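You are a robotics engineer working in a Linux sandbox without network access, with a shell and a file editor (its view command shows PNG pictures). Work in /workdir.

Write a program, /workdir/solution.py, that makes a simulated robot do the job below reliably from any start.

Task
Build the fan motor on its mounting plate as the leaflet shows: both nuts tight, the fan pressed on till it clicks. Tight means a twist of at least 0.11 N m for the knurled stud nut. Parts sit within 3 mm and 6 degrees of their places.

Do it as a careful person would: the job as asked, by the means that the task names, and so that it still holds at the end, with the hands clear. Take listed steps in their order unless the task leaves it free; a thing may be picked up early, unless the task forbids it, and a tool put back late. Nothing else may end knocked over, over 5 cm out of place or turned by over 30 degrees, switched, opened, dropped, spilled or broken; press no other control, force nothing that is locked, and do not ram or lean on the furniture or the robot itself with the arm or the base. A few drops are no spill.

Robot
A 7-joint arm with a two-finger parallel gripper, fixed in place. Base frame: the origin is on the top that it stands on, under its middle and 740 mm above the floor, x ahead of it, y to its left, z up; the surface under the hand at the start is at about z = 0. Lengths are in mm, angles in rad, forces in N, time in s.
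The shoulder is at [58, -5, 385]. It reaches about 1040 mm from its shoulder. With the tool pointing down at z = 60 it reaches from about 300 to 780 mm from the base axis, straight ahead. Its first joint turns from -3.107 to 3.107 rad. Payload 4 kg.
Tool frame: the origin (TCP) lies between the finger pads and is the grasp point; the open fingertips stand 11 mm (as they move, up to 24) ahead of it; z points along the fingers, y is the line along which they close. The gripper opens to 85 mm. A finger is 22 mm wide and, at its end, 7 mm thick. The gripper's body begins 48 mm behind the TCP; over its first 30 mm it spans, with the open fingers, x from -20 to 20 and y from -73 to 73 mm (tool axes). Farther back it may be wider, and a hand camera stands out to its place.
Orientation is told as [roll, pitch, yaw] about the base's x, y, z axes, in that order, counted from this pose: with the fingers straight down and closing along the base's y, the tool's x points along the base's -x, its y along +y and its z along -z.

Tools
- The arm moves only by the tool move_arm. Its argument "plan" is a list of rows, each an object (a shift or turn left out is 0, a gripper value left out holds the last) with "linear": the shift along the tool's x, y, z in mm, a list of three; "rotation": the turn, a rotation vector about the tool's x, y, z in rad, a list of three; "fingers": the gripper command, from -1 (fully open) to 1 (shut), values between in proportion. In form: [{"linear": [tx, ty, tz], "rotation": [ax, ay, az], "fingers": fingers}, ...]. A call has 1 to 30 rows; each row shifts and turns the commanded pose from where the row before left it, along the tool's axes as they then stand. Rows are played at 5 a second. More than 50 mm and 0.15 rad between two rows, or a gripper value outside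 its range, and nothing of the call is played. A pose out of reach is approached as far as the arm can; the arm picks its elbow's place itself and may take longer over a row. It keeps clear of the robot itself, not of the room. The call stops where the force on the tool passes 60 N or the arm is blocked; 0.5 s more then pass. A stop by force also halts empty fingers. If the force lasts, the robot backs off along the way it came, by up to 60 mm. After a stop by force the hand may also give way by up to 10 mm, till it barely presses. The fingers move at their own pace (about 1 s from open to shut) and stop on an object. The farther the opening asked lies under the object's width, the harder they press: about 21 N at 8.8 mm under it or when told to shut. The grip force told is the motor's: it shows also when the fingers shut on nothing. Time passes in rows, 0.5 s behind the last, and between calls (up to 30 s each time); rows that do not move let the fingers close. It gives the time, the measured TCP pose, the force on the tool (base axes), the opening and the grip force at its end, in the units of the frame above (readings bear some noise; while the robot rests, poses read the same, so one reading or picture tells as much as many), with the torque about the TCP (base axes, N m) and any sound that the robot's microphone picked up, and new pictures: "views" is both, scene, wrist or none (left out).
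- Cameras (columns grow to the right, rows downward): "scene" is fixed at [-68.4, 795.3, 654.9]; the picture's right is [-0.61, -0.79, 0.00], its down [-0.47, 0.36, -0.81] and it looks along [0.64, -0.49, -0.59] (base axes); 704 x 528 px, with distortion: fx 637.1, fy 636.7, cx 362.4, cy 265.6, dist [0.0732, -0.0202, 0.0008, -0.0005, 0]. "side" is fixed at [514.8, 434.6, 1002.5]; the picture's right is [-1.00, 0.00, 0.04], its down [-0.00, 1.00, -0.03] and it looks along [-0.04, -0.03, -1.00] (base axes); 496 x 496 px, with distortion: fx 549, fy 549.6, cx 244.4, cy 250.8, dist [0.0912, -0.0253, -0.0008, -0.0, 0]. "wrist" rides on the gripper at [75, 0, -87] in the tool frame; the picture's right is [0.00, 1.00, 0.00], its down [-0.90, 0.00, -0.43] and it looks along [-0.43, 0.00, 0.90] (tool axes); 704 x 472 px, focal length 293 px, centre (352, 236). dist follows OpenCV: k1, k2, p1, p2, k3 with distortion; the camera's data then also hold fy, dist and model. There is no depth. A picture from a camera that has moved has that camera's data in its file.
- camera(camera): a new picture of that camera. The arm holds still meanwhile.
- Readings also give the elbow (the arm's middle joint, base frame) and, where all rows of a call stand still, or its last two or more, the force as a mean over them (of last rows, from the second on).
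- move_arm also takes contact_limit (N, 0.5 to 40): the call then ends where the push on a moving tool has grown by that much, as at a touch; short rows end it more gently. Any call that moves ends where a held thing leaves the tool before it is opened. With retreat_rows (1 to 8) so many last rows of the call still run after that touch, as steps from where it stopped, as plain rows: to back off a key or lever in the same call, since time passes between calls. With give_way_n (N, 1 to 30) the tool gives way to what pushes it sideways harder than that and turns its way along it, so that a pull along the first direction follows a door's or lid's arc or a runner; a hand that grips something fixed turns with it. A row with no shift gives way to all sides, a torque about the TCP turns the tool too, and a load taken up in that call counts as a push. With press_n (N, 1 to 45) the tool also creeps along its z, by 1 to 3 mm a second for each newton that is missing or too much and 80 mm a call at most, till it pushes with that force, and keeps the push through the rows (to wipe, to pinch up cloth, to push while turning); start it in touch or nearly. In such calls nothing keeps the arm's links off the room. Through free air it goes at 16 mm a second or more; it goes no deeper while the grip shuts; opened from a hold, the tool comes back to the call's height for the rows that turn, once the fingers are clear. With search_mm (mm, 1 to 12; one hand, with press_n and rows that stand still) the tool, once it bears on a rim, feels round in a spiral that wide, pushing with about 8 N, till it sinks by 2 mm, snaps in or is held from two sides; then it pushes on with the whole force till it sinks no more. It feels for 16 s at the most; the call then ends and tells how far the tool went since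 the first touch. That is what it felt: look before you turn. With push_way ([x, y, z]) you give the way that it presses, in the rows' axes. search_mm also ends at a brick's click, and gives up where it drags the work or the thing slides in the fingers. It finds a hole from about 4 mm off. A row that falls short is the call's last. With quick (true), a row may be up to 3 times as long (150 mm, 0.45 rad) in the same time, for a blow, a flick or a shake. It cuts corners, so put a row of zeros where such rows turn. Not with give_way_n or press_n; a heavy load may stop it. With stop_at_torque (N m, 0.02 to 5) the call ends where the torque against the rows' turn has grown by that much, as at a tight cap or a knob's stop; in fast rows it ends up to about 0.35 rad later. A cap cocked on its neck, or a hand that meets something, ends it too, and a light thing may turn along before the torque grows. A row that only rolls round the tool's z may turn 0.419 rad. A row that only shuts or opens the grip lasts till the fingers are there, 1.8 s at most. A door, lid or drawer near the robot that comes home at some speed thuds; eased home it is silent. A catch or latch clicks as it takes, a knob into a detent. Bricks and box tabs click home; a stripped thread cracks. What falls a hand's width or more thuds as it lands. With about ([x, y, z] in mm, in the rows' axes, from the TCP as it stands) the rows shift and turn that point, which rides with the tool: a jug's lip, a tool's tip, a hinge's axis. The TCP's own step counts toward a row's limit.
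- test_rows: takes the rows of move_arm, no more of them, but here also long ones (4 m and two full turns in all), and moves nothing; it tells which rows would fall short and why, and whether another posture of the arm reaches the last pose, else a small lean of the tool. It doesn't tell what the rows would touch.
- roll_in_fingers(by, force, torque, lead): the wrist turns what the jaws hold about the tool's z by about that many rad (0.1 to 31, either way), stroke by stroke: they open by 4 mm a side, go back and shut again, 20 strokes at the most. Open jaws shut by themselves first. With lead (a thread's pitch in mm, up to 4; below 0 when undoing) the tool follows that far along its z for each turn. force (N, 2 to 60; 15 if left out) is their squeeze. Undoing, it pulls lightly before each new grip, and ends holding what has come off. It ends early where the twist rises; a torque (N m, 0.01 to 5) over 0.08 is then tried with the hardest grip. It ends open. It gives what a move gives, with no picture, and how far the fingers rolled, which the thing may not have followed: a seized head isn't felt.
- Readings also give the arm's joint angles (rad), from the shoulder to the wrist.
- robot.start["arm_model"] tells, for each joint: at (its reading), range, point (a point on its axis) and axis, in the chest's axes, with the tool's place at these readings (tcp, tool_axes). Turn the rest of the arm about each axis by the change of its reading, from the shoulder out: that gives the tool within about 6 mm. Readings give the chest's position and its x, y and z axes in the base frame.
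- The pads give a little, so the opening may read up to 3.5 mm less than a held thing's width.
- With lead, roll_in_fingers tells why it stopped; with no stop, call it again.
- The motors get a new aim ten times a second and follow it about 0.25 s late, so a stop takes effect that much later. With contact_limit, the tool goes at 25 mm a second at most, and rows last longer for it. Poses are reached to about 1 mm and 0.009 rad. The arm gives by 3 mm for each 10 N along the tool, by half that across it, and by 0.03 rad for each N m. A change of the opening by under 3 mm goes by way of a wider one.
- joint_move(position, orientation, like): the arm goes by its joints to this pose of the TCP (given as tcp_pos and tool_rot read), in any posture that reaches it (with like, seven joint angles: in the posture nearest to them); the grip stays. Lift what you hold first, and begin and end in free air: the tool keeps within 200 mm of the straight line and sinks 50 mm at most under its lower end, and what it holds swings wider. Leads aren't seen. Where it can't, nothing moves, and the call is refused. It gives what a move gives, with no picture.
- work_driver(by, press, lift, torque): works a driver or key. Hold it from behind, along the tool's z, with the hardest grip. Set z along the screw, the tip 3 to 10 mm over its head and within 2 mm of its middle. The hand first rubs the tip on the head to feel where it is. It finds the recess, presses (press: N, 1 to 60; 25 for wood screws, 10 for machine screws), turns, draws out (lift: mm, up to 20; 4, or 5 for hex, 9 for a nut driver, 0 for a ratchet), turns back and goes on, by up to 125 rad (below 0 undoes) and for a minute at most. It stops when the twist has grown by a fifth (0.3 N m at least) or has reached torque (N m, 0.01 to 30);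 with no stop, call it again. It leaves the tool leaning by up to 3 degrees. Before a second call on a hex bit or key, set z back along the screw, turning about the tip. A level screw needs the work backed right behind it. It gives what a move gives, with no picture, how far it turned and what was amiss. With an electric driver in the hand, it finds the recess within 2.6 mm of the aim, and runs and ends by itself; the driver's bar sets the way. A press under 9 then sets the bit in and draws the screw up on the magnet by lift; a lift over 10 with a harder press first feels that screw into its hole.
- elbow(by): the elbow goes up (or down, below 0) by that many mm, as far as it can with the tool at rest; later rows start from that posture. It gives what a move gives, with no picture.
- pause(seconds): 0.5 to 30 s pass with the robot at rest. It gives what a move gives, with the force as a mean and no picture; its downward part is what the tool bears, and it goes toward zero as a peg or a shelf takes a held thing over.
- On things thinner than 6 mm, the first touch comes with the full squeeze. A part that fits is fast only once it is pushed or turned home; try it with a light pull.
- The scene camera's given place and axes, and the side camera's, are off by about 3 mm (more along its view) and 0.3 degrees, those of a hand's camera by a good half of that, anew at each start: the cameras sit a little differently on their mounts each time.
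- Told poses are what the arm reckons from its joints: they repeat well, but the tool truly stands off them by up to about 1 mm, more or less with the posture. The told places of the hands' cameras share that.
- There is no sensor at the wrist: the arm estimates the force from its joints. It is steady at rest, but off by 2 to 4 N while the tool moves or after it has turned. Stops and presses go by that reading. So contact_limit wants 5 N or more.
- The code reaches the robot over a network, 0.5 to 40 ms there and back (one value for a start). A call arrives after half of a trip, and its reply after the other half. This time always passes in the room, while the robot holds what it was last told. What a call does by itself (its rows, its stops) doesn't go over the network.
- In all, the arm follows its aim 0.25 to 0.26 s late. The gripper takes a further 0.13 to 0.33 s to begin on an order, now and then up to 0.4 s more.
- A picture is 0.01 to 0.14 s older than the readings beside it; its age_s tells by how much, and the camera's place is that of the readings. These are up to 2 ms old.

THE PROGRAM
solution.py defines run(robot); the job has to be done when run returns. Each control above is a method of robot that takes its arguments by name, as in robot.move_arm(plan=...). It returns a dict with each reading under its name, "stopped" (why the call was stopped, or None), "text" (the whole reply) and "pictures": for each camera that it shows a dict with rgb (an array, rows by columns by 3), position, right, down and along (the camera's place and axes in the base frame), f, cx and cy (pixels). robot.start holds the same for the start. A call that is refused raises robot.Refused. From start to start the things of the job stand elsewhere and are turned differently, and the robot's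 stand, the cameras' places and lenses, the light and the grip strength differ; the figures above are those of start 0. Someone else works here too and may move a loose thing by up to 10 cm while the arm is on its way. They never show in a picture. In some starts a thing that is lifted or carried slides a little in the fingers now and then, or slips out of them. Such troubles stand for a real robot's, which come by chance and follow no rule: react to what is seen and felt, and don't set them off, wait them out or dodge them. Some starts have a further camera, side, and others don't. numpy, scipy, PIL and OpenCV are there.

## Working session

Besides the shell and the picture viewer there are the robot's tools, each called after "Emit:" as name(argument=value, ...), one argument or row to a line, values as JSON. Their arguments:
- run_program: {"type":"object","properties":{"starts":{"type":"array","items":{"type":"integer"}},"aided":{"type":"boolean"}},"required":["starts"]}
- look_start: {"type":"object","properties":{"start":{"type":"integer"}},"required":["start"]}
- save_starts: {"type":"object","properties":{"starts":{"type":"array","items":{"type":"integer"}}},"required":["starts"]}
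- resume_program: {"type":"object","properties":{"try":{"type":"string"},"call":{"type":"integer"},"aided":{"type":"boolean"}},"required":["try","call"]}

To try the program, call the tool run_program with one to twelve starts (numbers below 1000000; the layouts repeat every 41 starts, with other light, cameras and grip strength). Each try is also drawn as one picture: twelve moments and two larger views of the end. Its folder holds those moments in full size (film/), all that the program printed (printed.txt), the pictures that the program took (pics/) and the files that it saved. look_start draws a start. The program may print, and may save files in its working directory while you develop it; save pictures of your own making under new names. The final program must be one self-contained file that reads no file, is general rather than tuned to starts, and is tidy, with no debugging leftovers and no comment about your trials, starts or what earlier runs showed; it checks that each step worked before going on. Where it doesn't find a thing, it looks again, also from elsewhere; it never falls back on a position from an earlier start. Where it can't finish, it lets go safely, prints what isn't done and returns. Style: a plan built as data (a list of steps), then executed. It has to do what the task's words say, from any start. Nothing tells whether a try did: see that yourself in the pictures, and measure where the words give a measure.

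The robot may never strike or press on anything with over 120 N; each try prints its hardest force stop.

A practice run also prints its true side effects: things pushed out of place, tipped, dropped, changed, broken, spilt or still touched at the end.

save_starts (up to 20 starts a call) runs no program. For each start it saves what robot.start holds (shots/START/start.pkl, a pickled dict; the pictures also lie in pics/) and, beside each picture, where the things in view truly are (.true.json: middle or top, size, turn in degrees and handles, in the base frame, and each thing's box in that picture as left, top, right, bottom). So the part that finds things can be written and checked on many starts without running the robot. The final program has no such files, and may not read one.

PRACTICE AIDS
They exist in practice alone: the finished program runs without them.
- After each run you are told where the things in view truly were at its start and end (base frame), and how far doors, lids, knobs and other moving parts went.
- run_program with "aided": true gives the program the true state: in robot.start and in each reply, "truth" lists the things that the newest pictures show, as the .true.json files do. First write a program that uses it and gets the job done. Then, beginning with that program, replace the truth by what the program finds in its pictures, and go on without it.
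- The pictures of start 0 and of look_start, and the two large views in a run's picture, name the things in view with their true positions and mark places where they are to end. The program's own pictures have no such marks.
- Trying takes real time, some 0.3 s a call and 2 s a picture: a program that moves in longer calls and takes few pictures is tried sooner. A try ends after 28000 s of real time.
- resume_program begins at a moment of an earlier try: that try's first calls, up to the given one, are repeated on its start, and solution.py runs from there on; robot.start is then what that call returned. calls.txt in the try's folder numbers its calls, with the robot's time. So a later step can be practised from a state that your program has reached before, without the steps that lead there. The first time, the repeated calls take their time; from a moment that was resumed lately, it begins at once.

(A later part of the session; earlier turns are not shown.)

```bash
cd /workdir && ls && wc -l src/*.py && cat mk.sh && cat src/a_geometry.py src/b_parts.py
```

```text
base0.py
base1.py
cal.pkl
cand.pkl
cand2.pkl
dev.py
dev1.py
drop.py
drop2.py
drops.pkl
dsum.py
exp_ax.py
hook.py
job2.py
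mk.sh
mont.py
old_e_job.py
pics
runs
shots
solution.py
src
src_024
start0
survey.py
t1.py
t10.py
t11.py
t12.py
t13.py
t14.py
t15.py
t16.py
t17.py
t18.py
t19.py
t2.py
t20.py
t21.py
t22.py
t23.py
t24.py
t25.py
t26.py
t27.py
t28.py
t29.py
t3.py
t4.py
t5.py
t6.py
t7.py
t8.py
t9.py
tools.py
v
  188 src/a_geometry.py
   90 src/b_parts.py
  219 src/c_vision.py
  206 src/d_arm.py
  277 src/e_bench.py
  243 src/f_job.py
 1223 total
#!/bin/bash
cd /workdir; cat src/[a-z]_*.py "$@" > solution.py; python3 -c "import solution" && wc -l solution.py
"""Builds the fan motor on its mounting plate.

PLAN lists the leaflet's steps. The parts and the plate are found by fitting their shapes to pictures of
the hand camera. Each step is checked by feel, sight or sound, and is taken up again if it has gone wrong.
"""

import re
from collections import namedtuple
from functools import cached_property
from itertools import islice, product

import cv2
import numpy as np
from scipy import ndimage
from scipy.spatial.transform import Rotation

# ---------------------------------------------------------------- geometry

X, Y, Z = np.eye(3)
DOWN = np.diag([-1.0, 1.0, -1.0])


def turn(axis, angle=1.0):
    return Rotation.from_rotvec(np.asarray(axis, float) * angle).as_matrix()


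def rotvec(rot):
    return Rotation.from_matrix(rot).as_rotvec()


def norm(v):
    return np.linalg.norm(v, axis=-1)


def unit(v):
    return v / np.maximum(norm(v), 1e-9)[..., None]


def grid(middle, reach, step, z):
    """A level square of points."""
    flat = np.mgrid[-reach:reach:step, -reach:reach:step].transpose(1, 2, 0) + np.asarray(middle[:2], float)
    return np.insert(flat, 2, z, axis=2)


class Pose:
    """A rigid placement; called on points, it carries them to the outer frame."""

    def __init__(self, pos=(0, 0, 0), rot=np.eye(3)):
        self.pos, self.rot = np.array(pos, float), rot

    def __call__(self, points):
        return np.asarray(points) @ self.rot.T + self.pos

    def __matmul__(self, other):
        return Pose(self(other.pos), self.rot @ other.rot)

    def __add__(self, shift):
        return Pose(self.pos + shift, self.rot)

    def inverse(self):
        return Pose(-self.pos @ self.rot, self.rot.T)

    def at_height(self, z):
        return Pose([*self.pos[:2], z], self.rot)

    def turned(self, rot, about):
        """Turned to a new orientation, with one of its own points staying in place."""
        return Pose(self(about) - rot @ about, rot)

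    @property
    def yaw(self):
        return np.arctan2(-self.rot[0, 1], self.rot[1, 1])

    @property
    def tilt(self):
        return np.arccos(np.clip(self.rot[2, 2], -1, 1))


Prism = namedtuple("Prism", "outline low high holes marks pose", defaults=((), (), Pose()))
ROUND = 36


def disc(diameter, x=0.0):
    angles = np.arange(ROUND) * 2 * np.pi / ROUND
    return np.c_[np.cos(angles), np.sin(angles)] * diameter / 2 + [x, 0]


def rounded(length, width, radius):
    corner = disc(2 * radius) @ turn(Z, np.pi / ROUND)[:2, :2]
    return corner + np.sign(corner) * [length / 2 - radius, width / 2 - radius]


def box(x0, x1, y0, y1):
    return np.array([(x0, y0), (x1, y0), (x1, y1), (x0, y1)], float)


def mirrored(*right_half):
    return np.array([*right_half, *[(-x, y) for x, y in reversed(right_half)]], float)


def prism_edges(prism, spacing=2.0):
    """Samples along a prism's edges: point, tangent and the two faces' normals."""
    samples = []
    loops = [prism.outline, *(hole[::-1] for hole in prism.holes), *prism.marks]
    for loop in loops:
        corners = np.c_[loop, np.zeros(len(loop))]
        sides = np.roll(corners, -1, 0) - corners
        tangents = unit(sides)
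        normals = np.cross(tangents, Z)
        ends = np.cumsum(norm(sides))
        count = max(16, int(ends[-1] / spacing))
        for along in (np.arange(count) + 0.5) * ends[-1] / count:
            i = np.searchsorted(ends, along)
            point = corners[i] + sides[i] + tangents[i] * (along - ends[i])
            samples.append((point + prism.high * Z, tangents[i], normals[i], Z))
            samples.append((point + prism.low * Z, tangents[i], normals[i], -Z))
        if loop is prism.outline:
            for z in np.arange(prism.low + 1.5, prism.high - 1, spacing):
                samples += [(c + z * Z, Z, normals[i - 1], normals[i]) for i, c in enumerate(corners)]
    samples = np.array(samples) @ prism.pose.rot.T
    samples[:, 0] += prism.pose.pos
    return samples


def prism_points(prism):
    """Points that fill a prism, a millimetre apart."""
    low = np.floor(prism.outline.min(0))
    mask = np.zeros(np.ceil((prism.outline.max(0) - low) * 4 + 1).astype(int)[::-1], np.uint8)
    cv2.fillPoly(mask, [np.int32(np.round((loop - low) * 4)) for loop in (prism.outline, *prism.holes)], 1)
    flat = np.argwhere(mask[::4, ::4].T) + low
    heights = np.linspace(prism.low + 0.4, prism.high - 0.4, int(prism.high - prism.low) + 1)
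    return prism.pose(np.c_[np.tile(flat, (len(heights), 1)), np.repeat(heights, len(flat))])


class Shape:
    """A solid made of prisms, with the edges that a camera can see on it."""

    def __init__(self, *prisms):
        self.prisms = prisms
        self.points = np.concatenate([prism_points(p) for p in prisms])
        self.low = np.floor(self.points.min(0)) - 2
        self.size = np.ptp(self.points, axis=0)
        self.middle = self.points.min(0) + self.size / 2
        self.cells = np.zeros((self.size + 6).astype(int), bool)
        self.cells[tuple(np.round(self.points - self.low).astype(int).T)] = True
        edges = np.concatenate([prism_edges(p) for p in prisms])
        self.edges = edges[~self.holds(self.beside(edges))]

    @staticmethod
    def beside(edges):
        return edges[:, 0] + 1.2 * unit(edges[:, 2] + edges[:, 3])

    def holds(self, points):
        cells = np.clip((points - self.low + 0.5).astype(int), 0, np.array(self.cells.shape) - 1)
        return self.cells[cells[..., 0], cells[..., 1], cells[..., 2]]

    def hides(self, points, eye):
        sight = unit(eye - points)
        nearest = ((self.middle - points) * sight).sum(1) - norm(self.size) / 2
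        steps = np.maximum(nearest, 0.5) + np.arange(0, norm(self.size), 1.5)[:, None]
        return self.holds(points + steps[..., None] * sight).any(0)

    def outline(self, pose, eye, rough=False):
        """Points and tangents, in the base frame, of the visible rims of upward faces.

        A rough outline also has the hidden ones, and the streaks of shine along a lying cylinder.
        """
        eye, up = pose.inverse()(eye), pose.rot[2]
        point, tangent, first, second = self.edges.transpose(1, 0, 2)
        facing = [(normal * (eye - point)).sum(1) > 0 for normal in (first, second)]
        smooth = (first * second).sum(1) > 0.97
        streak = rough & (tangent[:, 2] > 0.99) & facing[0] & (first @ up > 0.5)
        grazed = ((facing[0] != facing[1]) | streak) & (abs(tangent @ up) < 0.7)
        edges = self.edges[np.where(smooth, grazed, np.maximum(first @ up, second @ up) > 0.5)]
        if not rough:
            edges = edges[~self.hides(self.beside(edges), eye)]
        return pose(edges[:, 0]), edges[:, 1] @ pose.rot.T

    def tops(self, pose):
        """Its highest points, 2 mm apart, in the base frame."""
        points = pose(self.points)
        points = points[np.argsort(-points[:, 2])]
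        return points[np.unique(points[:, :2] // 2 @ [1, 4096], return_index=True)[1]]

    def placed(self, pose):
        return [p._replace(pose=pose @ p.pose) for p in self.prisms]


# ---------------------------------------------------------------- the parts and the plan

STUD = 29
STUD_TOP = 104
SHAFT_TOP = 126
TABLE, BOARD, PLATE_TOP = 0, 8, 12
STUD_HOLES = [disc(6, -STUD), disc(6, STUD)]
BLADE = np.array([(8, -4.1), (34.2, -16), (40.1, -9.4), (42.2, 0), (40.1, 9.4), (34.2, 16), (8, 4.1)])
ON_EDGE, ON_SIDE, CROSSWISE = (turn(axis, np.pi / 2) for axis in (X, Y, Z))

# period: the turn after which the part looks the same (0 for a round one)
# stock: the height of its foot where it is laid out
# reversible: whether it is the same upside down
# upright, fallen: the grips on it when it stands and when it has tipped over, the best one first
Part = namedtuple("Part", "name shape period stock reversible upright fallen", defaults=(False, (), ()))
# rot: how the part lies; the fingers then close along y, across this width, on this point of it
Grip = namedtuple("Grip", "width point rot", defaults=(np.eye(3),))

PLATE = Part("mounting plate", Shape(
    Prism(box(-61.6, 61.6, -47.6, 79.6), 0, PLATE_TOP),
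    Prism(box(29.8, 37, 30.4, 54.4), PLATE_TOP, 47.9),
    Prism(box(-37, -29.8, 30.4, 54.4), PLATE_TOP, 47.9),
    Prism(box(-16, 16, 32.4, 52.4), PLATE_TOP, 41),
    *(Prism(disc(14, x), PLATE_TOP, 26) for x in (-STUD, STUD)),
    *(Prism(disc(4.1, x), PLATE_TOP, STUD_TOP) for x in (-STUD, STUD)),
), 2 * np.pi, TABLE)

BRACKET = Part("bearing bracket", Shape(
    Prism(mirrored((8, -12.3), (37.2, -6.2), (37.2, 6.2), (8, 12.3)), 0, 8, [*STUD_HOLES, disc(7)], [disc(14.8)]),
), np.pi, 15, True, [Grip(24, (0, 0, 1.5)), Grip(74, (0, 0, 1.5), CROSSWISE)],
    [Grip(74, (0, 0, 4), CROSSWISE @ ON_EDGE), Grip(8, (0, 0, 4), ON_EDGE)])

SPACER = Part("spacer", Shape(
    Prism(disc(12.8), 0, 14, [disc(6.2)]),
), 0, BOARD, True, [Grip(13, (0, 0, 6.5))], [Grip(13, (0, 0, 7), ON_SIDE), Grip(14, (0, 0, 7), CROSSWISE @ ON_SIDE)])

FRAME = Part("frame", Shape(
    Prism(mirrored((31.1, -22.4), (36.2, -17.2), (36.2, 54.2), (24, 54.2), (24, 48.2), (28.2, 48.2),
                   (28.2, 35.8), (24, 35.8), (24, 20)), 0, 18, [*STUD_HOLES, disc(32)]),
), 2 * np.pi, BOARD, False, [Grip(42, (0, -1.1, 7)), Grip(72, (0, 6, 7), CROSSWISE)])

COIL = Part("coil", Shape(
    Prism(box(20.1, 22.1, -13, 13), 0, 32),
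    Prism(box(-22.1, -20.1, -13, 13), 0, 32),
    Prism(box(-28, 28, -5.9, 5.9), 7.2, 24.8),
    Prism(rounded(28, 23.4, 4.3), -20, 20, pose=Pose(16 * Z, ON_SIDE)),
), np.pi, BOARD, True, [Grip(26, (0, 0, 22)), Grip(56, (0, 0, 18), CROSSWISE)],
    [Grip(56, (0, 0, 16), CROSSWISE @ ON_EDGE), Grip(28, (0, 0, 16), ON_EDGE)])

ROTOR = Part("rotor", Shape(
    Prism(disc(4.4), 0, 106),
    Prism(disc(12), 14.6, 58.4),
    Prism(disc(27.7), 24.6, 48.4),
), 0, 10, False, [Grip(6, (0, 0, 66))], [Grip(6, (0, 0, 80), ON_SIDE), Grip(28, (0, 0, 38), ON_SIDE)])

NUT = Part("nut", Shape(
    Prism(disc(15.5), 0, 12, [disc(6.2)]),
), 0, BOARD, True, [Grip(16, (0, 0, 6.5))], [Grip(16, (0, 0, 6), ON_SIDE), Grip(12, (0, 0, 6), CROSSWISE @ ON_SIDE)])

FAN = Part("fan", Shape(
    Prism(disc(16), 0, 26),
    *(Prism(BLADE, -0.6, 0.6, pose=Pose(6.2 * Z, turn(Z, 0.4 * np.pi * k + np.pi) @ turn(X, 0.315)))
      for k in range(5)),
), 0.4 * np.pi, BOARD, False, [Grip(18, (0, 0, 19))])

PARTS = BRACKET, SPACER, FRAME, COIL, ROTOR, NUT, FAN

# seat: the place of the part's foot on the plate; entries: the heights at which it meets a pin or a bore
Step = namedtuple("Step", "action what part seat entries", defaults=(None, None, ()))

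PLAN = [
    Step("find", "the plate and the parts"),
    Step("mount", "the lower bracket", BRACKET, (0, 0, 26), [STUD_TOP]),
    Step("mount", "the first lower spacer", SPACER, (STUD, 0, 34), [STUD_TOP]),
    Step("mount", "the second lower spacer", SPACER, (-STUD, 0, 34), [STUD_TOP]),
    Step("mount", "the frame", FRAME, (0, 0, 48), [STUD_TOP]),
    Step("mount", "the coil", COIL, (0, 42.2, 41), [59]),
    Step("mount", "the rotor", ROTOR, (0, 0, 20), [42, 34]),
    Step("mount", "the first upper spacer", SPACER, (STUD, 0, 66), [STUD_TOP]),
    Step("mount", "the second upper spacer", SPACER, (-STUD, 0, 66), [STUD_TOP]),
    Step("mount", "the upper bracket", BRACKET, (0, 0, 80), [SHAFT_TOP, STUD_TOP]),
    Step("mount", "the first nut", NUT, (STUD, 0, 93), [STUD_TOP]),
    Step("tighten", "the first nut", NUT, (STUD, 0, 88)),
    Step("mount", "the second nut", NUT, (-STUD, 0, 93), [STUD_TOP]),
    Step("tighten", "the second nut", NUT, (-STUD, 0, 88)),
    Step("mount", "the fan", FAN, (0, 0, 114), [SHAFT_TOP]),
    Step("press", "the fan", FAN, (0, 0, 114)),
]
```

```bash
cd /workdir && cat src/c_vision.py src/d_arm.py
```

```text
# ---------------------------------------------------------------- seeing

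CAMERA = Pose([75.05, 0, -87.35], turn(Y, -0.4447) @ turn(Z, np.pi / 2))


def fingertip(opening):
    """How far the fingertips stand ahead of the TCP."""
    return np.sqrt(57.5 ** 2 - (opening / 2 - 5.5) ** 2) - 33


class View:
    """A picture of the hand camera, with the pose that it was taken from."""

    def __init__(self, picture, opening=85, mount_error=np.zeros(6), cast=1):
        axes = np.array([picture["right"], picture["down"], picture["along"]], float).T
        self.told = Pose(picture["position"], turn(rotvec(axes)))
        self.tool, self.opening = self.told @ CAMERA.inverse(), opening
        self.correct(mount_error)
        self.focal = picture["f"]
        self.centre = np.array([picture["cx"], picture["cy"]]) - 0.5
        rgb = cv2.GaussianBlur(np.asarray(picture["rgb"], np.float32), (0, 0), 0.7)
        grey = rgb.mean(2, keepdims=True)
        self.image = grey + 2.5 * (rgb - grey)
        self.size = np.array(rgb.shape[1::-1])
        red, green, blue = (cv2.GaussianBlur(rgb, (0, 0), 0.7) / cast).transpose(2, 0, 1)
        self.board = (blue > 1.35 * red + 4) & (blue > 1.24 * green + 2)
        self.table = (green > 1.09 * red + 1) & (green > 0.98 * blue) & (blue > 0.97 * red)
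        self.ground = self.board | self.table

    def correct(self, mount_error):
        self.mount_error = mount_error
        self.camera = self.told @ Pose(mount_error[:3], turn(mount_error[3:]))

    def project(self, points):
        seen = self.camera.inverse()(points)
        return self.centre + self.focal * seen[..., :2] / np.maximum(seen[..., 2:], 1)

    def on_plane(self, pixels, z):
        flat = (np.asarray(pixels) - self.centre) / self.focal
        rays = flat @ self.camera.rot[:, :2].T + self.camera.rot[:, 2]
        return self.camera.pos + rays * (z - self.camera.pos[2]) / np.minimum(rays[..., 2:], -0.01)

    def shows(self, points):
        """Which points are in the picture and not behind the gripper."""
        pixels = self.project(points)
        shown = ((pixels > 4) & (pixels < self.size - 5)).all(-1)
        to_tool = self.tool.inverse()
        eye = to_tool(self.camera.pos)
        rays = to_tool(points) - eye
        for x in (13, 0, -13):
            share = (x - eye[0]) / np.minimum(rays[..., 0], -1e-6)
            y, z = eye[1] + share * rays[..., 1], eye[2] + share * rays[..., 2]
            finger = (abs(y) > self.opening / 2 - 1) & (z < fingertip(self.opening) + 3)
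            shown &= ~((share < 1) & (finger | (z < -35)))
        return shown

    def behind(self, shape, pose, points):
        """Which points a shape hides."""
        inside = pose.inverse()
        return shape.hides(inside(np.reshape(points, (-1, 3))), inside(self.camera.pos)).reshape(np.shape(points)[:-1])

    def cells(self, points):
        """The rows and the columns in which points appear."""
        pixels = np.clip(np.round(self.project(points)).astype(int), 0, self.size - 1)
        return pixels[..., 1], pixels[..., 0]

    def silhouette(self, shape, pose):
        mask = np.zeros(self.ground.shape, np.uint8)
        for prism in shape.placed(pose):
            low, high = (np.int32(16 * self.project(prism.pose(np.insert(prism.outline, 2, z, axis=1))))
                         for z in (prism.low, prism.high))
            for face in (low, high, *np.stack([low, high, np.roll(high, 1, 0), np.roll(low, 1, 0)], 1)):
                cv2.fillPoly(mask, [face], 1, shift=4)
        return mask

    def boards(self):
        """The middles of the blue boards on which the parts are laid out."""
        floor = grid((400, 0), 700, 4, BOARD)
        labels, count = ndimage.label(ndimage.binary_closing(self.board[self.cells(floor)], np.ones((9, 9))))
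        patches = (floor[labels == label] for label in range(1, count + 1))
        return [patch.mean(0) for patch in patches if 500 < len(patch) < 3500]

    def surroundings(self):
        """Points of a steep bank that stands in for the leaflet and all else that isn't bench."""
        floor = grid(self.camera.pos, 500, 6, TABLE)
        other = ndimage.binary_opening(~self.ground[self.cells(floor)], np.ones((3, 3)))
        labels, _ = ndimage.label(other)
        other &= np.bincount(labels.ravel())[labels] > 1500
        other = ndimage.binary_fill_holes(other)
        floor[..., 2] = np.minimum(12 * ndimage.distance_transform_edt(other), 280)
        return floor[other]

    def edges(self, shape, pose, blockers=(), rough=False):
        """The shape's visible edge points, their pixels and the edges' normals in the picture."""
        points, tangents = shape.outline(pose, self.camera.pos, rough)
        if not rough:
            keep = self.shows(points)
            for blocker in blockers:
                keep &= ~self.behind(*blocker, points + Z)
            points, tangents = points[keep], tangents[keep]
        pixels = self.project(points)
        return points, pixels, unit(self.project(points + 0.1 * tangents) - pixels)[:, ::-1] * [1, -1]

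    def nearest_edges(self, pixels, normals, reach):
        """How far along each normal the picture has an edge, and how strong that is."""
        steps = np.arange(-reach - 1, reach + 1.01, 0.5)
        profile = 0
        for side in (-1, 0, 1):
            at = np.float32((pixels + side * normals[:, ::-1] * [1, -1])[:, None] + steps[:, None] * normals[:, None])
            profile = profile + cv2.remap(self.image, at, None, cv2.INTER_CUBIC, borderMode=cv2.BORDER_REPLICATE) / 3
        slope, steps = norm(profile[:, 2:] - profile[:, :-2]), steps[2:-2]
        before, here, after = slope[:, :-2], slope[:, 1:-1], slope[:, 2:]
        strength = np.where((here >= before) & (here > after), here, 0)
        offset = steps + np.clip(0.25 * (before - after) / np.minimum(before - 2 * here + after, -1e-6), -0.5, 0.5)
        best = np.arange(len(pixels)), np.argmax(np.sqrt(strength) * np.exp(-(steps / reach) ** 2), 1)
        return offset[best], strength[best]

    @cached_property
    def directions(self):
        """For each pixel, twice its edge's direction as a complex number no longer than 1."""
        slope = (cv2.Sobel(self.image, -1, 1, 0) + 1j * cv2.Sobel(self.image, -1, 0, 1)) / 8
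        return ((slope ** 2).sum(2) / ((abs(slope) ** 2).sum(2) + 100)).astype(np.complex64)

    def likeness(self, shape, pose, shifts=((0, 0),)):
        """How well the picture's edge directions agree with a shape's, for each shift in pixels."""
        _, pixels, normals = self.edges(shape, pose, rough=True)
        some, stride = slice(None, None, len(pixels) // 70 + 1), np.array([1, self.size[0]])
        index = np.round(pixels[some]).astype(int) @ stride + (shifts @ stride)[:, None]
        return (self.directions.take(index, mode="clip") @ (normals[some] @ [1, -1j]) ** 2).real / index.shape[1]

    def aligned(self, shape, pose, reach=8):
        """The pose, shifted on its level by a few pixels to where the picture is most like the shape."""
        shifts = np.mgrid[-reach:reach + 1, -reach:reach + 1].reshape(2, -1).T
        middle, shift = pose(shape.middle), shifts[self.likeness(shape, pose, shifts).argmax()]
        return pose + (self.on_plane(self.project(middle) + shift, middle[2]) - middle)


Match = namedtuple("Match", "score pose")


def fit(views, shape, pose, slack, blockers=(), reach=5, heading=0.0, mount_slack=np.zeros(6)):
    """Moves a shape till its edges lie on the pictures' edges.

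    slack holds the uncertainty of its shift and turn, in axes turned by heading; mount_slack holds
    that of the camera on the hand. The score is the share of its edges that the pictures bear out.
    """
    scale, change, score = np.diag(np.r_[slack, mount_slack]), np.zeros(12), 0
    scale[:6] = np.kron(np.eye(2), turn(Z, heading)) @ scale[:6]
    mount_error = views[0].mount_error
    for reach in (reach, reach, 0.5 * reach + 1, 3, 2, 2):
        now = Pose(pose.pos + change[:3], turn(change[3:6]) @ pose.rot)
        rows = []
        for view in views:
            view.correct(mount_error + change[6:])
            points, pixels, normals = view.edges(shape, now, blockers)
            if len(points) >= 8:
                seen = view.camera.inverse()(points)
                local = view.focal / seen[:, 2:] * np.c_[normals, -(normals * seen[:, :2]).sum(1) / seen[:, 2]]
                pull = local @ view.camera.rot.T
                offset, strength = view.nearest_edges(pixels, normals, reach)
                rows.append(np.c_[offset, strength, pull, np.cross(points - now.pos, pull),
                                  -local, -np.cross(seen, local)])
        if not rows:
            return Match(0, pose)
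        rows = np.concatenate(rows)
        offset, strength, slopes = rows[:, 0], rows[:, 1] ** 2, rows[:, 2:]
        score = np.mean(strength / (strength + 36) * np.exp(-(offset / 0.8) ** 2))
        weighted = (slopes @ scale).T * strength / (strength + 100) / (1 + (4 * offset / reach) ** 2)
        change = scale @ np.linalg.solve(weighted @ slopes @ scale + np.eye(12), weighted @ (offset + slopes @ change))
    return Match(score, Pose(pose.pos + change[:3], turn(change[3:6]) @ pose.rot))


def best(matches):
    return max(matches, key=lambda match: match.score, default=Match(0, None))


def flat_slack(part, pose, shift=5, lift=0):
    """The uncertainty of a part that rests on something level."""
    return [shift, shift, lift, 0, 0, 0.02 * shift if part.period or pose.tilt > 1 else 0]


def resting(part, rot, floor):
    """The height of a part's origin when it lies on a floor, turned by rot."""
    return floor if rot[2, 2] > 0.9 else floor + 0.5 - (part.shape.points @ rot[2]).min()


def guesses(view, part, floor, allowed, lie=np.eye(3), count=40):
    """The likeliest poses, all over a picture, of a part that rests on a floor at an allowed place."""
    shape, height = part.shape, resting(part, lie, floor)
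    period = part.period if lie[2, 2] > 0.9 else np.pi * (2 - part.reversible)
    extent = norm(np.ptp(shape.edges[:, 0] @ lie.T, axis=0)[:2])
    level = np.median(shape.outline(Pose(height * Z, lie), 1000 * Z)[0][:, 2])
    yaw_step = min(7 * (view.camera.pos[2] - level) / view.focal / extent, 0.25)
    rots = [turn(Z, yaw) @ lie for yaw in np.linspace(0, period, int(period / yaw_step) + 1, endpoint=False)]
    tile = 48 if extent > 45 else 20
    shifts = np.mgrid[0:tile:2, 0:tile:2].reshape(2, -1).T - tile // 2

    def under(pixel, rot):
        return Pose(view.on_plane(pixel, level) - rot @ shape.middle, rot).at_height(height)

    found = []
    for column, row in np.mgrid[0:view.size[0]:tile, 0:int(0.7 * view.size[1]):tile].reshape(2, -1).T:
        if np.count_nonzero(~view.ground[row:row + tile, column:column + tile]) >= 8:
            middle = np.array([column, row]) + tile // 2
            for rot in rots:
                scores = view.likeness(shape, under(middle, rot), shifts)
                found.append((scores.max(), middle + shifts[scores.argmax()], rot))

    poses = []
    for _, pixel, rot in sorted(found, key=lambda f: -f[0])[:30 * count]:
        pose = under(pixel, rot)
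        known = any(norm(pose.pos - p.pos) < 8 and norm(pose.rot[0] - p.rot[0]) < 0.4 for p in poses)
        if not known and allowed(pose(shape.middle)) and view.shows(pose(shape.edges[:, 0])).mean() > 0.7:
            poses.append(pose)
        if len(poses) == count:
            break
    return poses


# ---------------------------------------------------------------- the arm

OPEN = 85
TRAVEL = 165
TOUCH = 10
SHOULDER = np.array([60, 0, 385])
STRETCH = 720


class Setback(Exception):
    """Something went wrong that another attempt may put right."""


class Failure(Exception):
    """The job cannot go on."""


def hand(pos, yaw=0.0, lean=0.0):
    """A tool pose with the fingers down; a positive lean tips the hand towards its camera."""
    return Pose(pos, turn(Z, yaw) @ turn(Y, -lean) @ DOWN)


def wrist_yaw(tool):
    """The tool's yaw, counted within the wrist's range."""
    return (tool.yaw + 1.5 * np.pi) % (2 * np.pi) - 1.5 * np.pi


def to_wrist(tool):
    return tool([0, 0, -309.5]) - SHOULDER


def reachable(tool):
    bearing = np.arctan2(tool.pos[1], tool.pos[0])
    return 300 < norm(to_wrist(tool)) < STRETCH and -4.7 < wrist_yaw(tool) - bearing < 0.02


def above(point, height=TRAVEL):
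    """A pose within reach from which the camera looks down on a point; None if there is none."""
    poses = (hand([point[0] + 20 - back, point[1], height], 0, lean)
             for back in sorted(range(-120, 200, 20), key=abs)
             for lean in np.arange(0, 0.01 + max(back, 0) / 150, 0.05))
    return next(filter(reachable, poses), None)


def way(start, end, shares):
    """Poses between two poses, which keep within the wrist's range and the arm's reach."""
    first, last = (turn(Z, -wrist_yaw(tool)) @ tool.rot for tool in (start, end))
    swing, lean = wrist_yaw(end) - wrist_yaw(start), rotvec(last @ first.T)
    tools = [Pose(start.pos + share * (end.pos - start.pos),
                  turn(Z, wrist_yaw(start) + share * swing) @ turn(lean, share) @ first) for share in shares]
    stretch = max(STRETCH, norm(to_wrist(start)), norm(to_wrist(end)))
    return [tool + min(0, stretch - norm(to_wrist(tool))) * unit(to_wrist(tool) * [1, 1, 0]) for tool in tools]


def rows_along(poses):
    steps = [before.inverse() @ after for before, after in zip(poses, poses[1:])]
    return [{"linear": step.pos.tolist(), "rotation": rotvec(step.rot).tolist()} for step in steps]


def path(start, end, pace=None):
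    """Rows from one pose to another, of pace mm each or else eased in and out."""
    angle = sum(norm(row["rotation"]) for row in rows_along(way(start, end, np.linspace(0, 1, 9))))
    count = int(np.ceil(max(norm(end.pos - start.pos) / (pace or 28), angle / 0.085, 1 if pace else 3)))
    shares = np.linspace(0, 1, count + 1)
    return rows_along(way(start, end, shares if pace else (1 - np.cos(np.pi * shares)) / 2))


def headroom(tool, opening, tops):
    """How far the hand can sink before it meets one of these points."""
    tip, inner = fingertip(opening), opening / 2
    boxes = np.array([[(-12, inner, tip - 22), (12, inner + 7.5, tip)],
                      [(-13, inner, tip - 40), (13, inner + 17, tip - 22)],
                      [(-20, inner + 3, -48), (20, inner + 40, tip - 40)],
                      [(-21, 0, -78), (21, 74, -48)],
                      [(-45, 0, -140), (100, 55, -76)],
                      [(-50, 0, -330), (50, 50, -140)]])
    points, up = tool.inverse()(tops), tool.rot[2] + 1e-9
    room = np.inf
    for corners in np.concatenate([boxes, boxes * [1, -1, 1]]):
        ends = (corners[:, None] - points) / up
        enter, leave = ends.min(0).max(1), ends.max(0).min(1)
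        room = enter[enter < leave].min(initial=room)
    return room


def fingers(opening):
    return {"fingers": float(np.clip(1 - 2 * opening / OPEN, -1, 1))}


class Arm:
    """The robot, moved by poses in the base frame."""

    def __init__(self, robot):
        self.robot, self.reply = robot, robot.start
        self.bias, self.pictures = np.zeros(6), 0
        self.aim = self.tool
        self.mount_error, self.cast = np.zeros(6), 1
        self.loaded = self.clicked = self.cramped = False

    @property
    def tool(self):
        """The tool's reading, brought into line with the told places of the hand camera."""
        rot = Rotation.from_euler("xyz", self.reply["tool_rot"]).as_matrix() @ DOWN
        return Pose(self.reply["tcp_pos"] + self.bias[:3], turn(self.bias[3:]) @ rot)

    @property
    def opening(self):
        return self.reply["grip_width"]

    def play(self, rows, **options):
        """Plays rows and tells why they were stopped, if they were."""
        self.reply = self.robot.move_arm(plan=rows, **options)
        stopped = self.reply["stopped"] or ""
        self.clicked |= bool(re.search("heard.*(snap|click)", self.reply["text"]))
        short = "out of reach" in self.reply["text"]
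        self.cramped |= short
        if stopped or short:
            self.aim = self.tool
        if self.loaded and (self.opening < 2 or "left the tool" in stopped):
            self.loaded = False
            raise Setback("it slipped out of the fingers")
        return stopped

    def move(self, target, pace=None, opening=None, **options):
        rows = path(self.aim, target, pace)
        if opening is not None:
            rows[0].update(fingers(opening))
            rows.append(fingers(opening))
        self.aim = target
        return any(self.play(rows[i:i + 30], **options) for i in range(0, len(rows), 30))

    def go(self, target, opening=None):
        """Moves through free air, and learns from what is left of the way."""
        swings = norm(target.rot[:, 2] - self.aim.rot[:, 2]) > 0.4
        stopped = self.move(target, opening=opening)
        if swings and not stopped:
            self.reply = self.robot.elbow(by=200)
        if not stopped and norm(self.tool.pos - target.pos) > 3:
            self.aim = self.tool
            stopped = self.move(target, contact_limit=2 * TOUCH)
        if stopped or norm(self.tool.pos - target.pos) > 6:
            raise Setback("the arm was held up on its way")
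        self.aim = Pose(self.aim.pos + 0.4 * (self.tool.pos - self.aim.pos),
                        turn(rotvec(self.tool.rot @ self.aim.rot.T), 0.15) @ self.aim.rot)

    def feel(self, target, pace):
        """Moves till something bears the hand, and tells whether something does."""
        for _ in range(12):
            before = self.tool.pos
            if not self.move(target, pace, contact_limit=TOUCH):
                return False
            if norm(self.tool.pos - before) < 1:
                break
            pace = min(pace, 2)
        return True

    def rise(self, height=TRAVEL):
        if self.aim.pos[2] < height - 3:
            self.go(self.aim.at_height(height))

    def grip(self, opening):
        self.loaded = False
        self.play([fingers(opening)])

    def roll(self, angle, rows=4):
        self.aim = self.aim @ Pose(rot=turn(Z, angle))
        if self.play([{"rotation": [0, 0, angle / rows]}] * rows):
            raise Setback("the hand was held up in its turn")

    def search(self):
        """Feels round for the hole with the held part, and lets it sink as far as it will."""
        self.play([{}] * 3, press_n=8, search_mm=3, push_way=(-self.aim.rot[2]).tolist())
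        self.aim = self.tool

    def let_go(self):
        """Takes the pressure off, opens a little and draws the fingers up."""
        self.loaded = False
        self.move(self.aim.at_height(self.tool.pos[2]), pace=5)
        self.grip(max(self.opening + 5, 11))
        self.move(self.aim + 20 * Z, pace=8)
        self.rise()

    def look(self, tool=None, opening=None):
        if tool:
            self.go(tool, opening)
        picture = self.robot.camera(camera="wrist")["pictures"]["wrist"]
        if not self.pictures:
            palm = np.mean(picture["rgb"][-25:, 320:384], axis=(0, 1))
            self.cast = np.clip(palm / palm[1], 0.87, 1.12)
        view = View(picture, self.opening, self.mount_error, self.cast)
        self.pictures += 1
        self.bias += np.r_[view.tool.pos - self.tool.pos, rotvec(view.tool.rot @ self.tool.rot.T)] / self.pictures
        return view

    def can_reach(self, *targets):
        poses = [self.aim] + [p for a, b in zip((self.aim, *targets), targets) for p in way(a, b, np.arange(1, 9) / 8)]
        return "fall short" not in self.robot.test_rows(plan=rows_along(poses))["text"]

    def unwind(self, spot):
        """Brings the arm, high over a spot, into the posture that it works in."""
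        self.rise(390)
        self.reply = self.robot.joint_move(position=[*spot[:2].tolist(), 380], orientation=[0, 0, -np.pi / 2],
                                           like=[0.3, 0.5, -0.56, 1.4, 0.28, 1.24, 0.67])
        self.aim, self.cramped = self.tool, False
```

```bash
cd /workdir && cat src/e_bench.py
```

```text
# ---------------------------------------------------------------- finding things

SEEN, SURE = 0.42, 0.6
LEANS = sorted([*np.linspace(-0.4, 0.4, 41), 0.5, 0.65, -0.5, -0.65, -0.9], key=abs)

Grasp = namedtuple("Grasp", "tool grip")


def grips_on(part, pose):
    return part.fallen if part.fallen and pose.tilt > 0.8 else part.upright


def is_round(part):
    """Whether the part is round where it is gripped."""
    return part.period < np.pi


def is_small(part):
    return norm(part.shape.size) < 40


def slant(part, held):
    """The angle between the fingers and the downward axis of a part held at this pose."""
    along = -held.rot[2, 2]
    return np.arccos(np.clip(abs(along) if part.reversible else along, -1, 1))


def grasp_on(pose, grip, floor, yaw, lean):
    """The grasp that has the pads' lower end on a grip's point, with the fingertips off the floor."""
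    tool = hand(pose(grip.point), yaw, lean) @ Pose([-10 * np.sin(lean), 0, 4 - fingertip(grip.width)])
    return Grasp(tool + max(0, floor + 1.5 - tool([11 * np.sign(lean), 0, fingertip(grip.width)])[2]) * Z, grip)


class Bench:
    """What is known of the plate and the loose parts, and the looking that keeps it up to date."""

    def __init__(self, arm):
        self.arm = arm
        self.motor = PLATE.shape
        self.plate = self.middle = self.surroundings = None
        self.boards, self.first_views, self.sighted = [], [], []
        self.tried, self.missed = [], []

    def survey(self):
        """Finds the plate and the parts from high up, beginning where the scene camera shows the boards."""
        arm = self.arm
        boards = View(arm.robot.start["pictures"]["scene"]).boards()
        spots = [np.mean(boards, axis=0)] if len(boards) == 2 else []
        spots += [520 * turn(Z, bearing)[:, 0] for bearing in (0.6, 1.0, 0.2)]
        self.middle = spots[0]
        arm.unwind(self.middle)
        for spot in spots:
            overview = arm.look(hand(spot - 25 * Y, -np.pi / 2).at_height(340), OPEN)
            self.middle, self.boards, self.surroundings = spot, overview.boards(), overview.surroundings()
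            score, plate = self.spot_plate(overview)
            if score > 0.35 and self.calibrate(overview, plate):
                self.first_views = [arm.look(tool) for tool in (above(board, 200) for board in self.boards) if tool]
                for part in PARTS:
                    self.note(self.first_views, part, part.upright[:1])
                return
            arm.rise(340)
        raise Failure("the mounting plate is not to be seen")

    def calibrate(self, overview, plate):
        """Looks at the plate from three sides, for its place and for how the camera sits on the hand."""
        middle = plate(PLATE.shape.middle)
        views = [self.arm.look(hand(middle + 15 * turn(Z, yaw)[:, 0], yaw).at_height(150))
                 for yaw in (-np.pi / 2, -np.pi, 0)]
        for reach in (12, 5):
            score, plate = fit([*views, overview], PLATE.shape, plate, [10, 10, 0.7, 0, 0, 0.2], reach=reach,
                               mount_slack=[2, 2, 3, 0.003, 0.003, 0.003])
        if score > 0.5:
            self.plate, self.arm.mount_error = plate, overview.mount_error
        return score > 0.5

    def clearance(self, point):
        return norm(self.surroundings[:, :2] - point[:2]).min(initial=999) - 2

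    def on_bench(self, point):
        return self.clearance(point) > 2 and norm(point - self.middle) < 440 and above(point) is not None

    def on_plate(self, point):
        return PLATE.shape.holds(self.plate.inverse()([*point[:2], PLATE_TOP / 2]))

    def tops(self):
        """The tops of the motor, of the leaflet and of the table round them."""
        return np.concatenate([self.motor.tops(self.plate), self.surroundings, *grid(self.plate.pos, 300, 6, TABLE)])

    def loose_tops(self):
        """The tops of the loose parts that are known for sure."""
        tops = [part.shape.tops(match.pose) for part, match in self.sighted if match.score > SURE]
        return np.concatenate([np.empty((0, 3)), *tops])

    def spot_plate(self, view):
        def allowed(point):
            return view.board[view.cells(grid(point, 45, 6, TABLE))].mean() < 0.3 and self.on_bench(point)

        poses = guesses(view, PLATE, TABLE, allowed, count=8)
        return best(fit([view], self.motor, pose.turned(turn(Z, yaw) @ pose.rot, PLATE.shape.middle),
                        flat_slack(PLATE, pose)) for pose in poses for yaw in np.arange(4) * np.pi / 2)

    def track_plate(self, view, load=()):
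        """Follows the plate, which is loose, in a new picture, and tells whether it is still near its place."""
        blockers = [(self.motor, self.plate), *load]
        score, plate = best(fit([view], PLATE.shape, start, [3, 3, 1, 0, 0, 0.02], blockers)
                            for start in (self.plate, view.aligned(self.motor, self.plate)))
        if score > 0.5:
            self.plate = plate.at_height(self.plate.pos[2])
        return score > 0.5

    def find_plate(self):
        """Looks for the plate round where it last stood."""
        for view in self.look_round(self.plate(PLATE.shape.middle), 260):
            score, plate = self.spot_plate(view)
            if score > SEEN:
                self.plate = plate
                return
        raise Failure("the mounting plate is no longer to be seen")

    def look_round(self, first, height):
        """Yields views of the bench, beginning at a point."""
        known = sorted([*self.boards, self.plate.pos], key=lambda spot: norm(spot - first))
        shifts = (0, 0, 0), (-70, 90, 0), (90, -30, 0), (-70, -30, 0), (90, 90, 0)
        for spot in (first, *(spot + shift for shift in shifts for spot in known)):
            tool = above(spot, height)
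            if tool and headroom(tool, OPEN, self.surroundings) > 0:
                self.arm.rise(height)
                yield self.arm.look(tool, None if self.arm.loaded else OPEN)

    def standing_out(self, view, part, pose):
        """How far a view bears out that a thing of this outline lies there by itself, from 0 to 1."""
        own, square = view.silhouette(part.shape, pose), np.ones((3, 3))
        ring = np.argwhere(cv2.dilate(own, square, iterations=4) > cv2.dilate(own, square))[::4]
        around = view.on_plane(ring[:, ::-1], TABLE)
        clear = view.ground[tuple(ring.T)] | view.behind(self.motor, self.plate, around)
        if self.clearance(pose.pos) < 20:
            clear |= [self.clearance(point) < 3 for point in around]
        clear = clear[view.shows(around)]
        filled = ~view.ground[cv2.erode(own, square) > 0]
        unhidden = ~view.behind(self.motor, self.plate, pose(part.shape.points[::len(part.shape.points) // 50]))
        shares = [(test.sum() + 1) / (len(test) + 1) for test in (clear, filled, unhidden)]
        return min(1, *np.divide(shares, (0.78 if is_small(part) else 0.4, 0.72, 0.7))) ** 2

    def note(self, views, part, grips, least=SURE):
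        """Keeps the likely places of a part: the sure ones first, and those by their distance from the plate."""
        matches = []
        for view, grip in product(views, grips):
            poses = guesses(view, part, BOARD, self.on_bench, grip.rot)
            alone = (pose for pose in poses if self.standing_out(view, part, pose) > 0.5)
            matches += [self.settle([view], part, pose) for pose in islice(alone, 12 if is_small(part) else 4)]
        middle, distinct = part.shape.middle, []
        for match in sorted(matches, key=lambda m: -m.score):
            if match.score > least and all(norm(match.pose(middle) - m.pose(middle)) > norm(part.shape.size) / 2
                                           for m in distinct):
                distinct.append(match)
        distinct.sort(key=lambda m: (-min(m.score, SURE), norm(m.pose.pos - self.plate.pos)))
        self.forget(part)
        self.sighted += [(part, match) for match in distinct]

    def forget(self, part):
        self.sighted = [sighting for sighting in self.sighted if sighting[0] is not part]

    def known_places(self, part):
        """Yields and forgets the sightings of a part, but for those that have often come to nothing."""
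        for sighting in [sighting for sighting in self.sighted if sighting[0] is part]:
            self.sighted = [other for other in self.sighted if other is not sighting]
            pose = sighting[1].pose
            self.tried.append(pose(part.shape.middle))
            if sum(norm(place - self.tried[-1]) < 10 for place in self.tried) < 4:
                yield pose

    def sightings(self, part, lost_at=None):
        """Yields places where a part may be: those known, then ever less sure ones from new pictures."""
        yield from self.known_places(part)
        for count, view in enumerate(self.look_round(self.arm.tool.pos if lost_at is None else lost_at, 200)):
            self.note([view], part, [part.upright[0], *part.fallen[:1]], max(SEEN, 0.56 - 0.03 * count))
            yield from self.known_places(part)

    def floors(self, view, part, point):
        """The heights on which a part may rest here, by the colours round it."""
        if self.on_plate(point):
            return {PLATE_TOP}
        around = view.cells(grid(point, norm(part.shape.size) / 2 + 5, 2, point[2]))
        board, table = view.board[around].sum(), view.table[around].sum()
        return {*[part.stock, BOARD] * bool(5 * board >= table), *[TABLE] * bool(5 * table >= board)}

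    def settle(self, views, part, pose):
        """Fits a part on the floor that suits the views best, or propped on something if that suits far better."""
        shape, lie, blockers = part.shape, grips_on(part, pose)[0].rot, [(self.motor, self.plate)]
        level = pose.turned(turn(Z, Pose(rot=pose.rot @ lie.T).yaw) @ lie, shape.middle)
        sight = views[-1].camera.pos - pose(shape.middle)
        starts = [level + sight / sight[2] * (resting(part, lie, floor) - level.pos[2])
                  for floor in self.floors(views[-1], part, pose(shape.middle))]
        starts += [views[-1].aligned(shape, start) for start in starts]
        match = best(fit(views, shape, start, flat_slack(part, level), blockers) for start in starts)
        if 0.2 < match.score < 0.68 and (len(views) > 1 or not is_small(part)):
            starts = [match.pose.turned(turn(axis, 0.22) @ match.pose.rot, shape.middle) for axis in (X, Y, -X, -Y)]
            free = best(fit(views, shape, start, [5, 5, 5, 0.2, 0.2, 0.2], blockers) for start in (pose, *starts))
            propped = Pose(rot=free.pose.rot @ lie.T).tilt > max(0.05, 4.5 / norm(shape.size))
            if propped and -3 < free.pose(shape.points)[:, 2].min() < 28 and free.score > match.score + 0.1:
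                match = free
        score, pose = match
        if is_small(part) and pose.tilt > 0.8:
            now = views[-1].likeness(shape, pose)[0]
            there_before = any(view.likeness(shape, view.aligned(shape, pose, 4))[0] > 0.7 * now
                               for view in self.first_views if view.shows(pose.pos))
            score = (score + now) / 2 * (0.75 if there_before else 1)
        if self.motor.holds(self.plate.inverse()(pose(shape.points))).mean() > 0.15:
            score /= 2
        return Match(score * self.standing_out(views[-1], part, pose), pose)

    def clutter(self, view, part, pose, floor):
        """Points over whatever lies round a part."""
        points = grid(pose(part.shape.middle), 70, 2, floor)
        own = ndimage.binary_dilation(view.behind(part.shape, pose, points), iterations=2)
        bare = (view.ground if floor > TABLE + 3 else view.table)[view.cells(points)]
        return points[ndimage.binary_opening(~(own | bare | view.behind(self.motor, self.plate, points - 3 * Z)))] + 12 * Z

    def choose_grasp(self, part, pose, view):
        """The grasp that has room, is in reach and holds the part nearest to upright; None if there is none."""
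        floor = min(pose(part.shape.points)[:, 2].min() - 0.4, PLATE_TOP if self.on_plate(pose.pos) else BOARD)
        grips, grasps = grips_on(part, pose), []
        for grip in grips:
            any_way = is_round(part) and grips is part.upright
            yaws = np.arange(12) * np.pi / 6 if any_way else Pose(rot=pose.rot @ grip.rot.T).yaw + np.array([0, np.pi])
            grasps += [grasp_on(pose, grip, floor, yaw, lean) for yaw in yaws for lean in LEANS]
        fixed, loose = np.concatenate([self.motor.tops(self.plate), self.surroundings]), self.loose_tops()
        clutter = self.clutter(view, part, pose, floor)

        def cost(grasp):
            tool, opening = grasp.tool, grasp.grip.width + 10
            misses = sum(grip is grasp.grip and norm(tool.pos - other.pos) < 40 and abs(np.cos(tool.yaw - other.yaw)) > 0.8
                         for other, grip in self.missed)
            return (10 * np.sqrt(slant(part, tool.inverse() @ pose)) + 0.3 * abs(wrist_yaw(tool)) - 0.5 * tool.tilt
                    + 6 * (grasp.grip is not grips[0]) + 12 * misses + 12 * (headroom(tool, opening, loose) < 0)
                    + 4 * (headroom(tool, opening, clutter) < 0) + (headroom(tool, opening + 8, clutter) < 0))

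        return next((Grasp(tool, grip) for tool, grip in sorted((g for g in grasps if reachable(g.tool)), key=cost)
                     if headroom(tool, grip.width + 10, fixed) > -1 and self.arm.can_reach(tool + 100 * Z, tool)), None)

    def approach(self, part, pose):
        """Brings the open fingers over a sighted part. Gives its pose and the grasp, or None if it isn't there."""
        arm, middle = self.arm, pose(part.shape.middle)
        arm.rise()
        views = [arm.look(above(middle), OPEN)]
        score, pose = self.settle(views, part, pose)
        if score > 0.3 and (score < SURE or pose.tilt > 0.01 or abs(pose.pos[2] - part.stock) > 1):
            views.insert(0, arm.look(above(middle + 80 * Y) or above(middle - 80 * X)))
            score, pose = self.settle(views, part, pose)
        for near in (False, True):
            if near:
                score, pose = self.settle([arm.look(), *views], part, pose)
            grasp = score > SEEN and self.choose_grasp(part, pose, views[-1])
            if not grasp:
                return None
            self.hover(part, pose, grasp)
        return pose, grasp

    def hover(self, part, pose, grasp):
        tool, grip = grasp
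        over = tool + (pose(part.shape.points)[:, 2].max(initial=34) - pose(grip.point)[2] + 14) * Z
        if norm(over.pos - self.arm.aim.pos) > 15 or norm(rotvec(over.rot @ self.arm.aim.rot.T)) > 0.1:
            self.arm.rise()
            self.arm.go(over.at_height(max(over.pos[2], TRAVEL)), grip.width + 10)
        self.arm.go(over, grip.width + 10)

    def free_spots(self):
        """The middles of the widest bare stretches of table near the plate."""
        self.arm.rise(260)
        view = self.arm.look(above(self.plate.pos, 260))
        floor = grid(self.plate.pos, 260, 5, TABLE)
        room = 5 * ndimage.distance_transform_edt(ndimage.binary_closing(view.table[view.cells(floor)]) & view.shows(floor))
        merit = np.minimum(room, 75) - 0.1 * norm(floor - self.plate.pos)
        peaks = (merit == ndimage.maximum_filter(merit, 15)) & (room > 35)
        return floor[peaks][np.argsort(-merit[peaks])]
```

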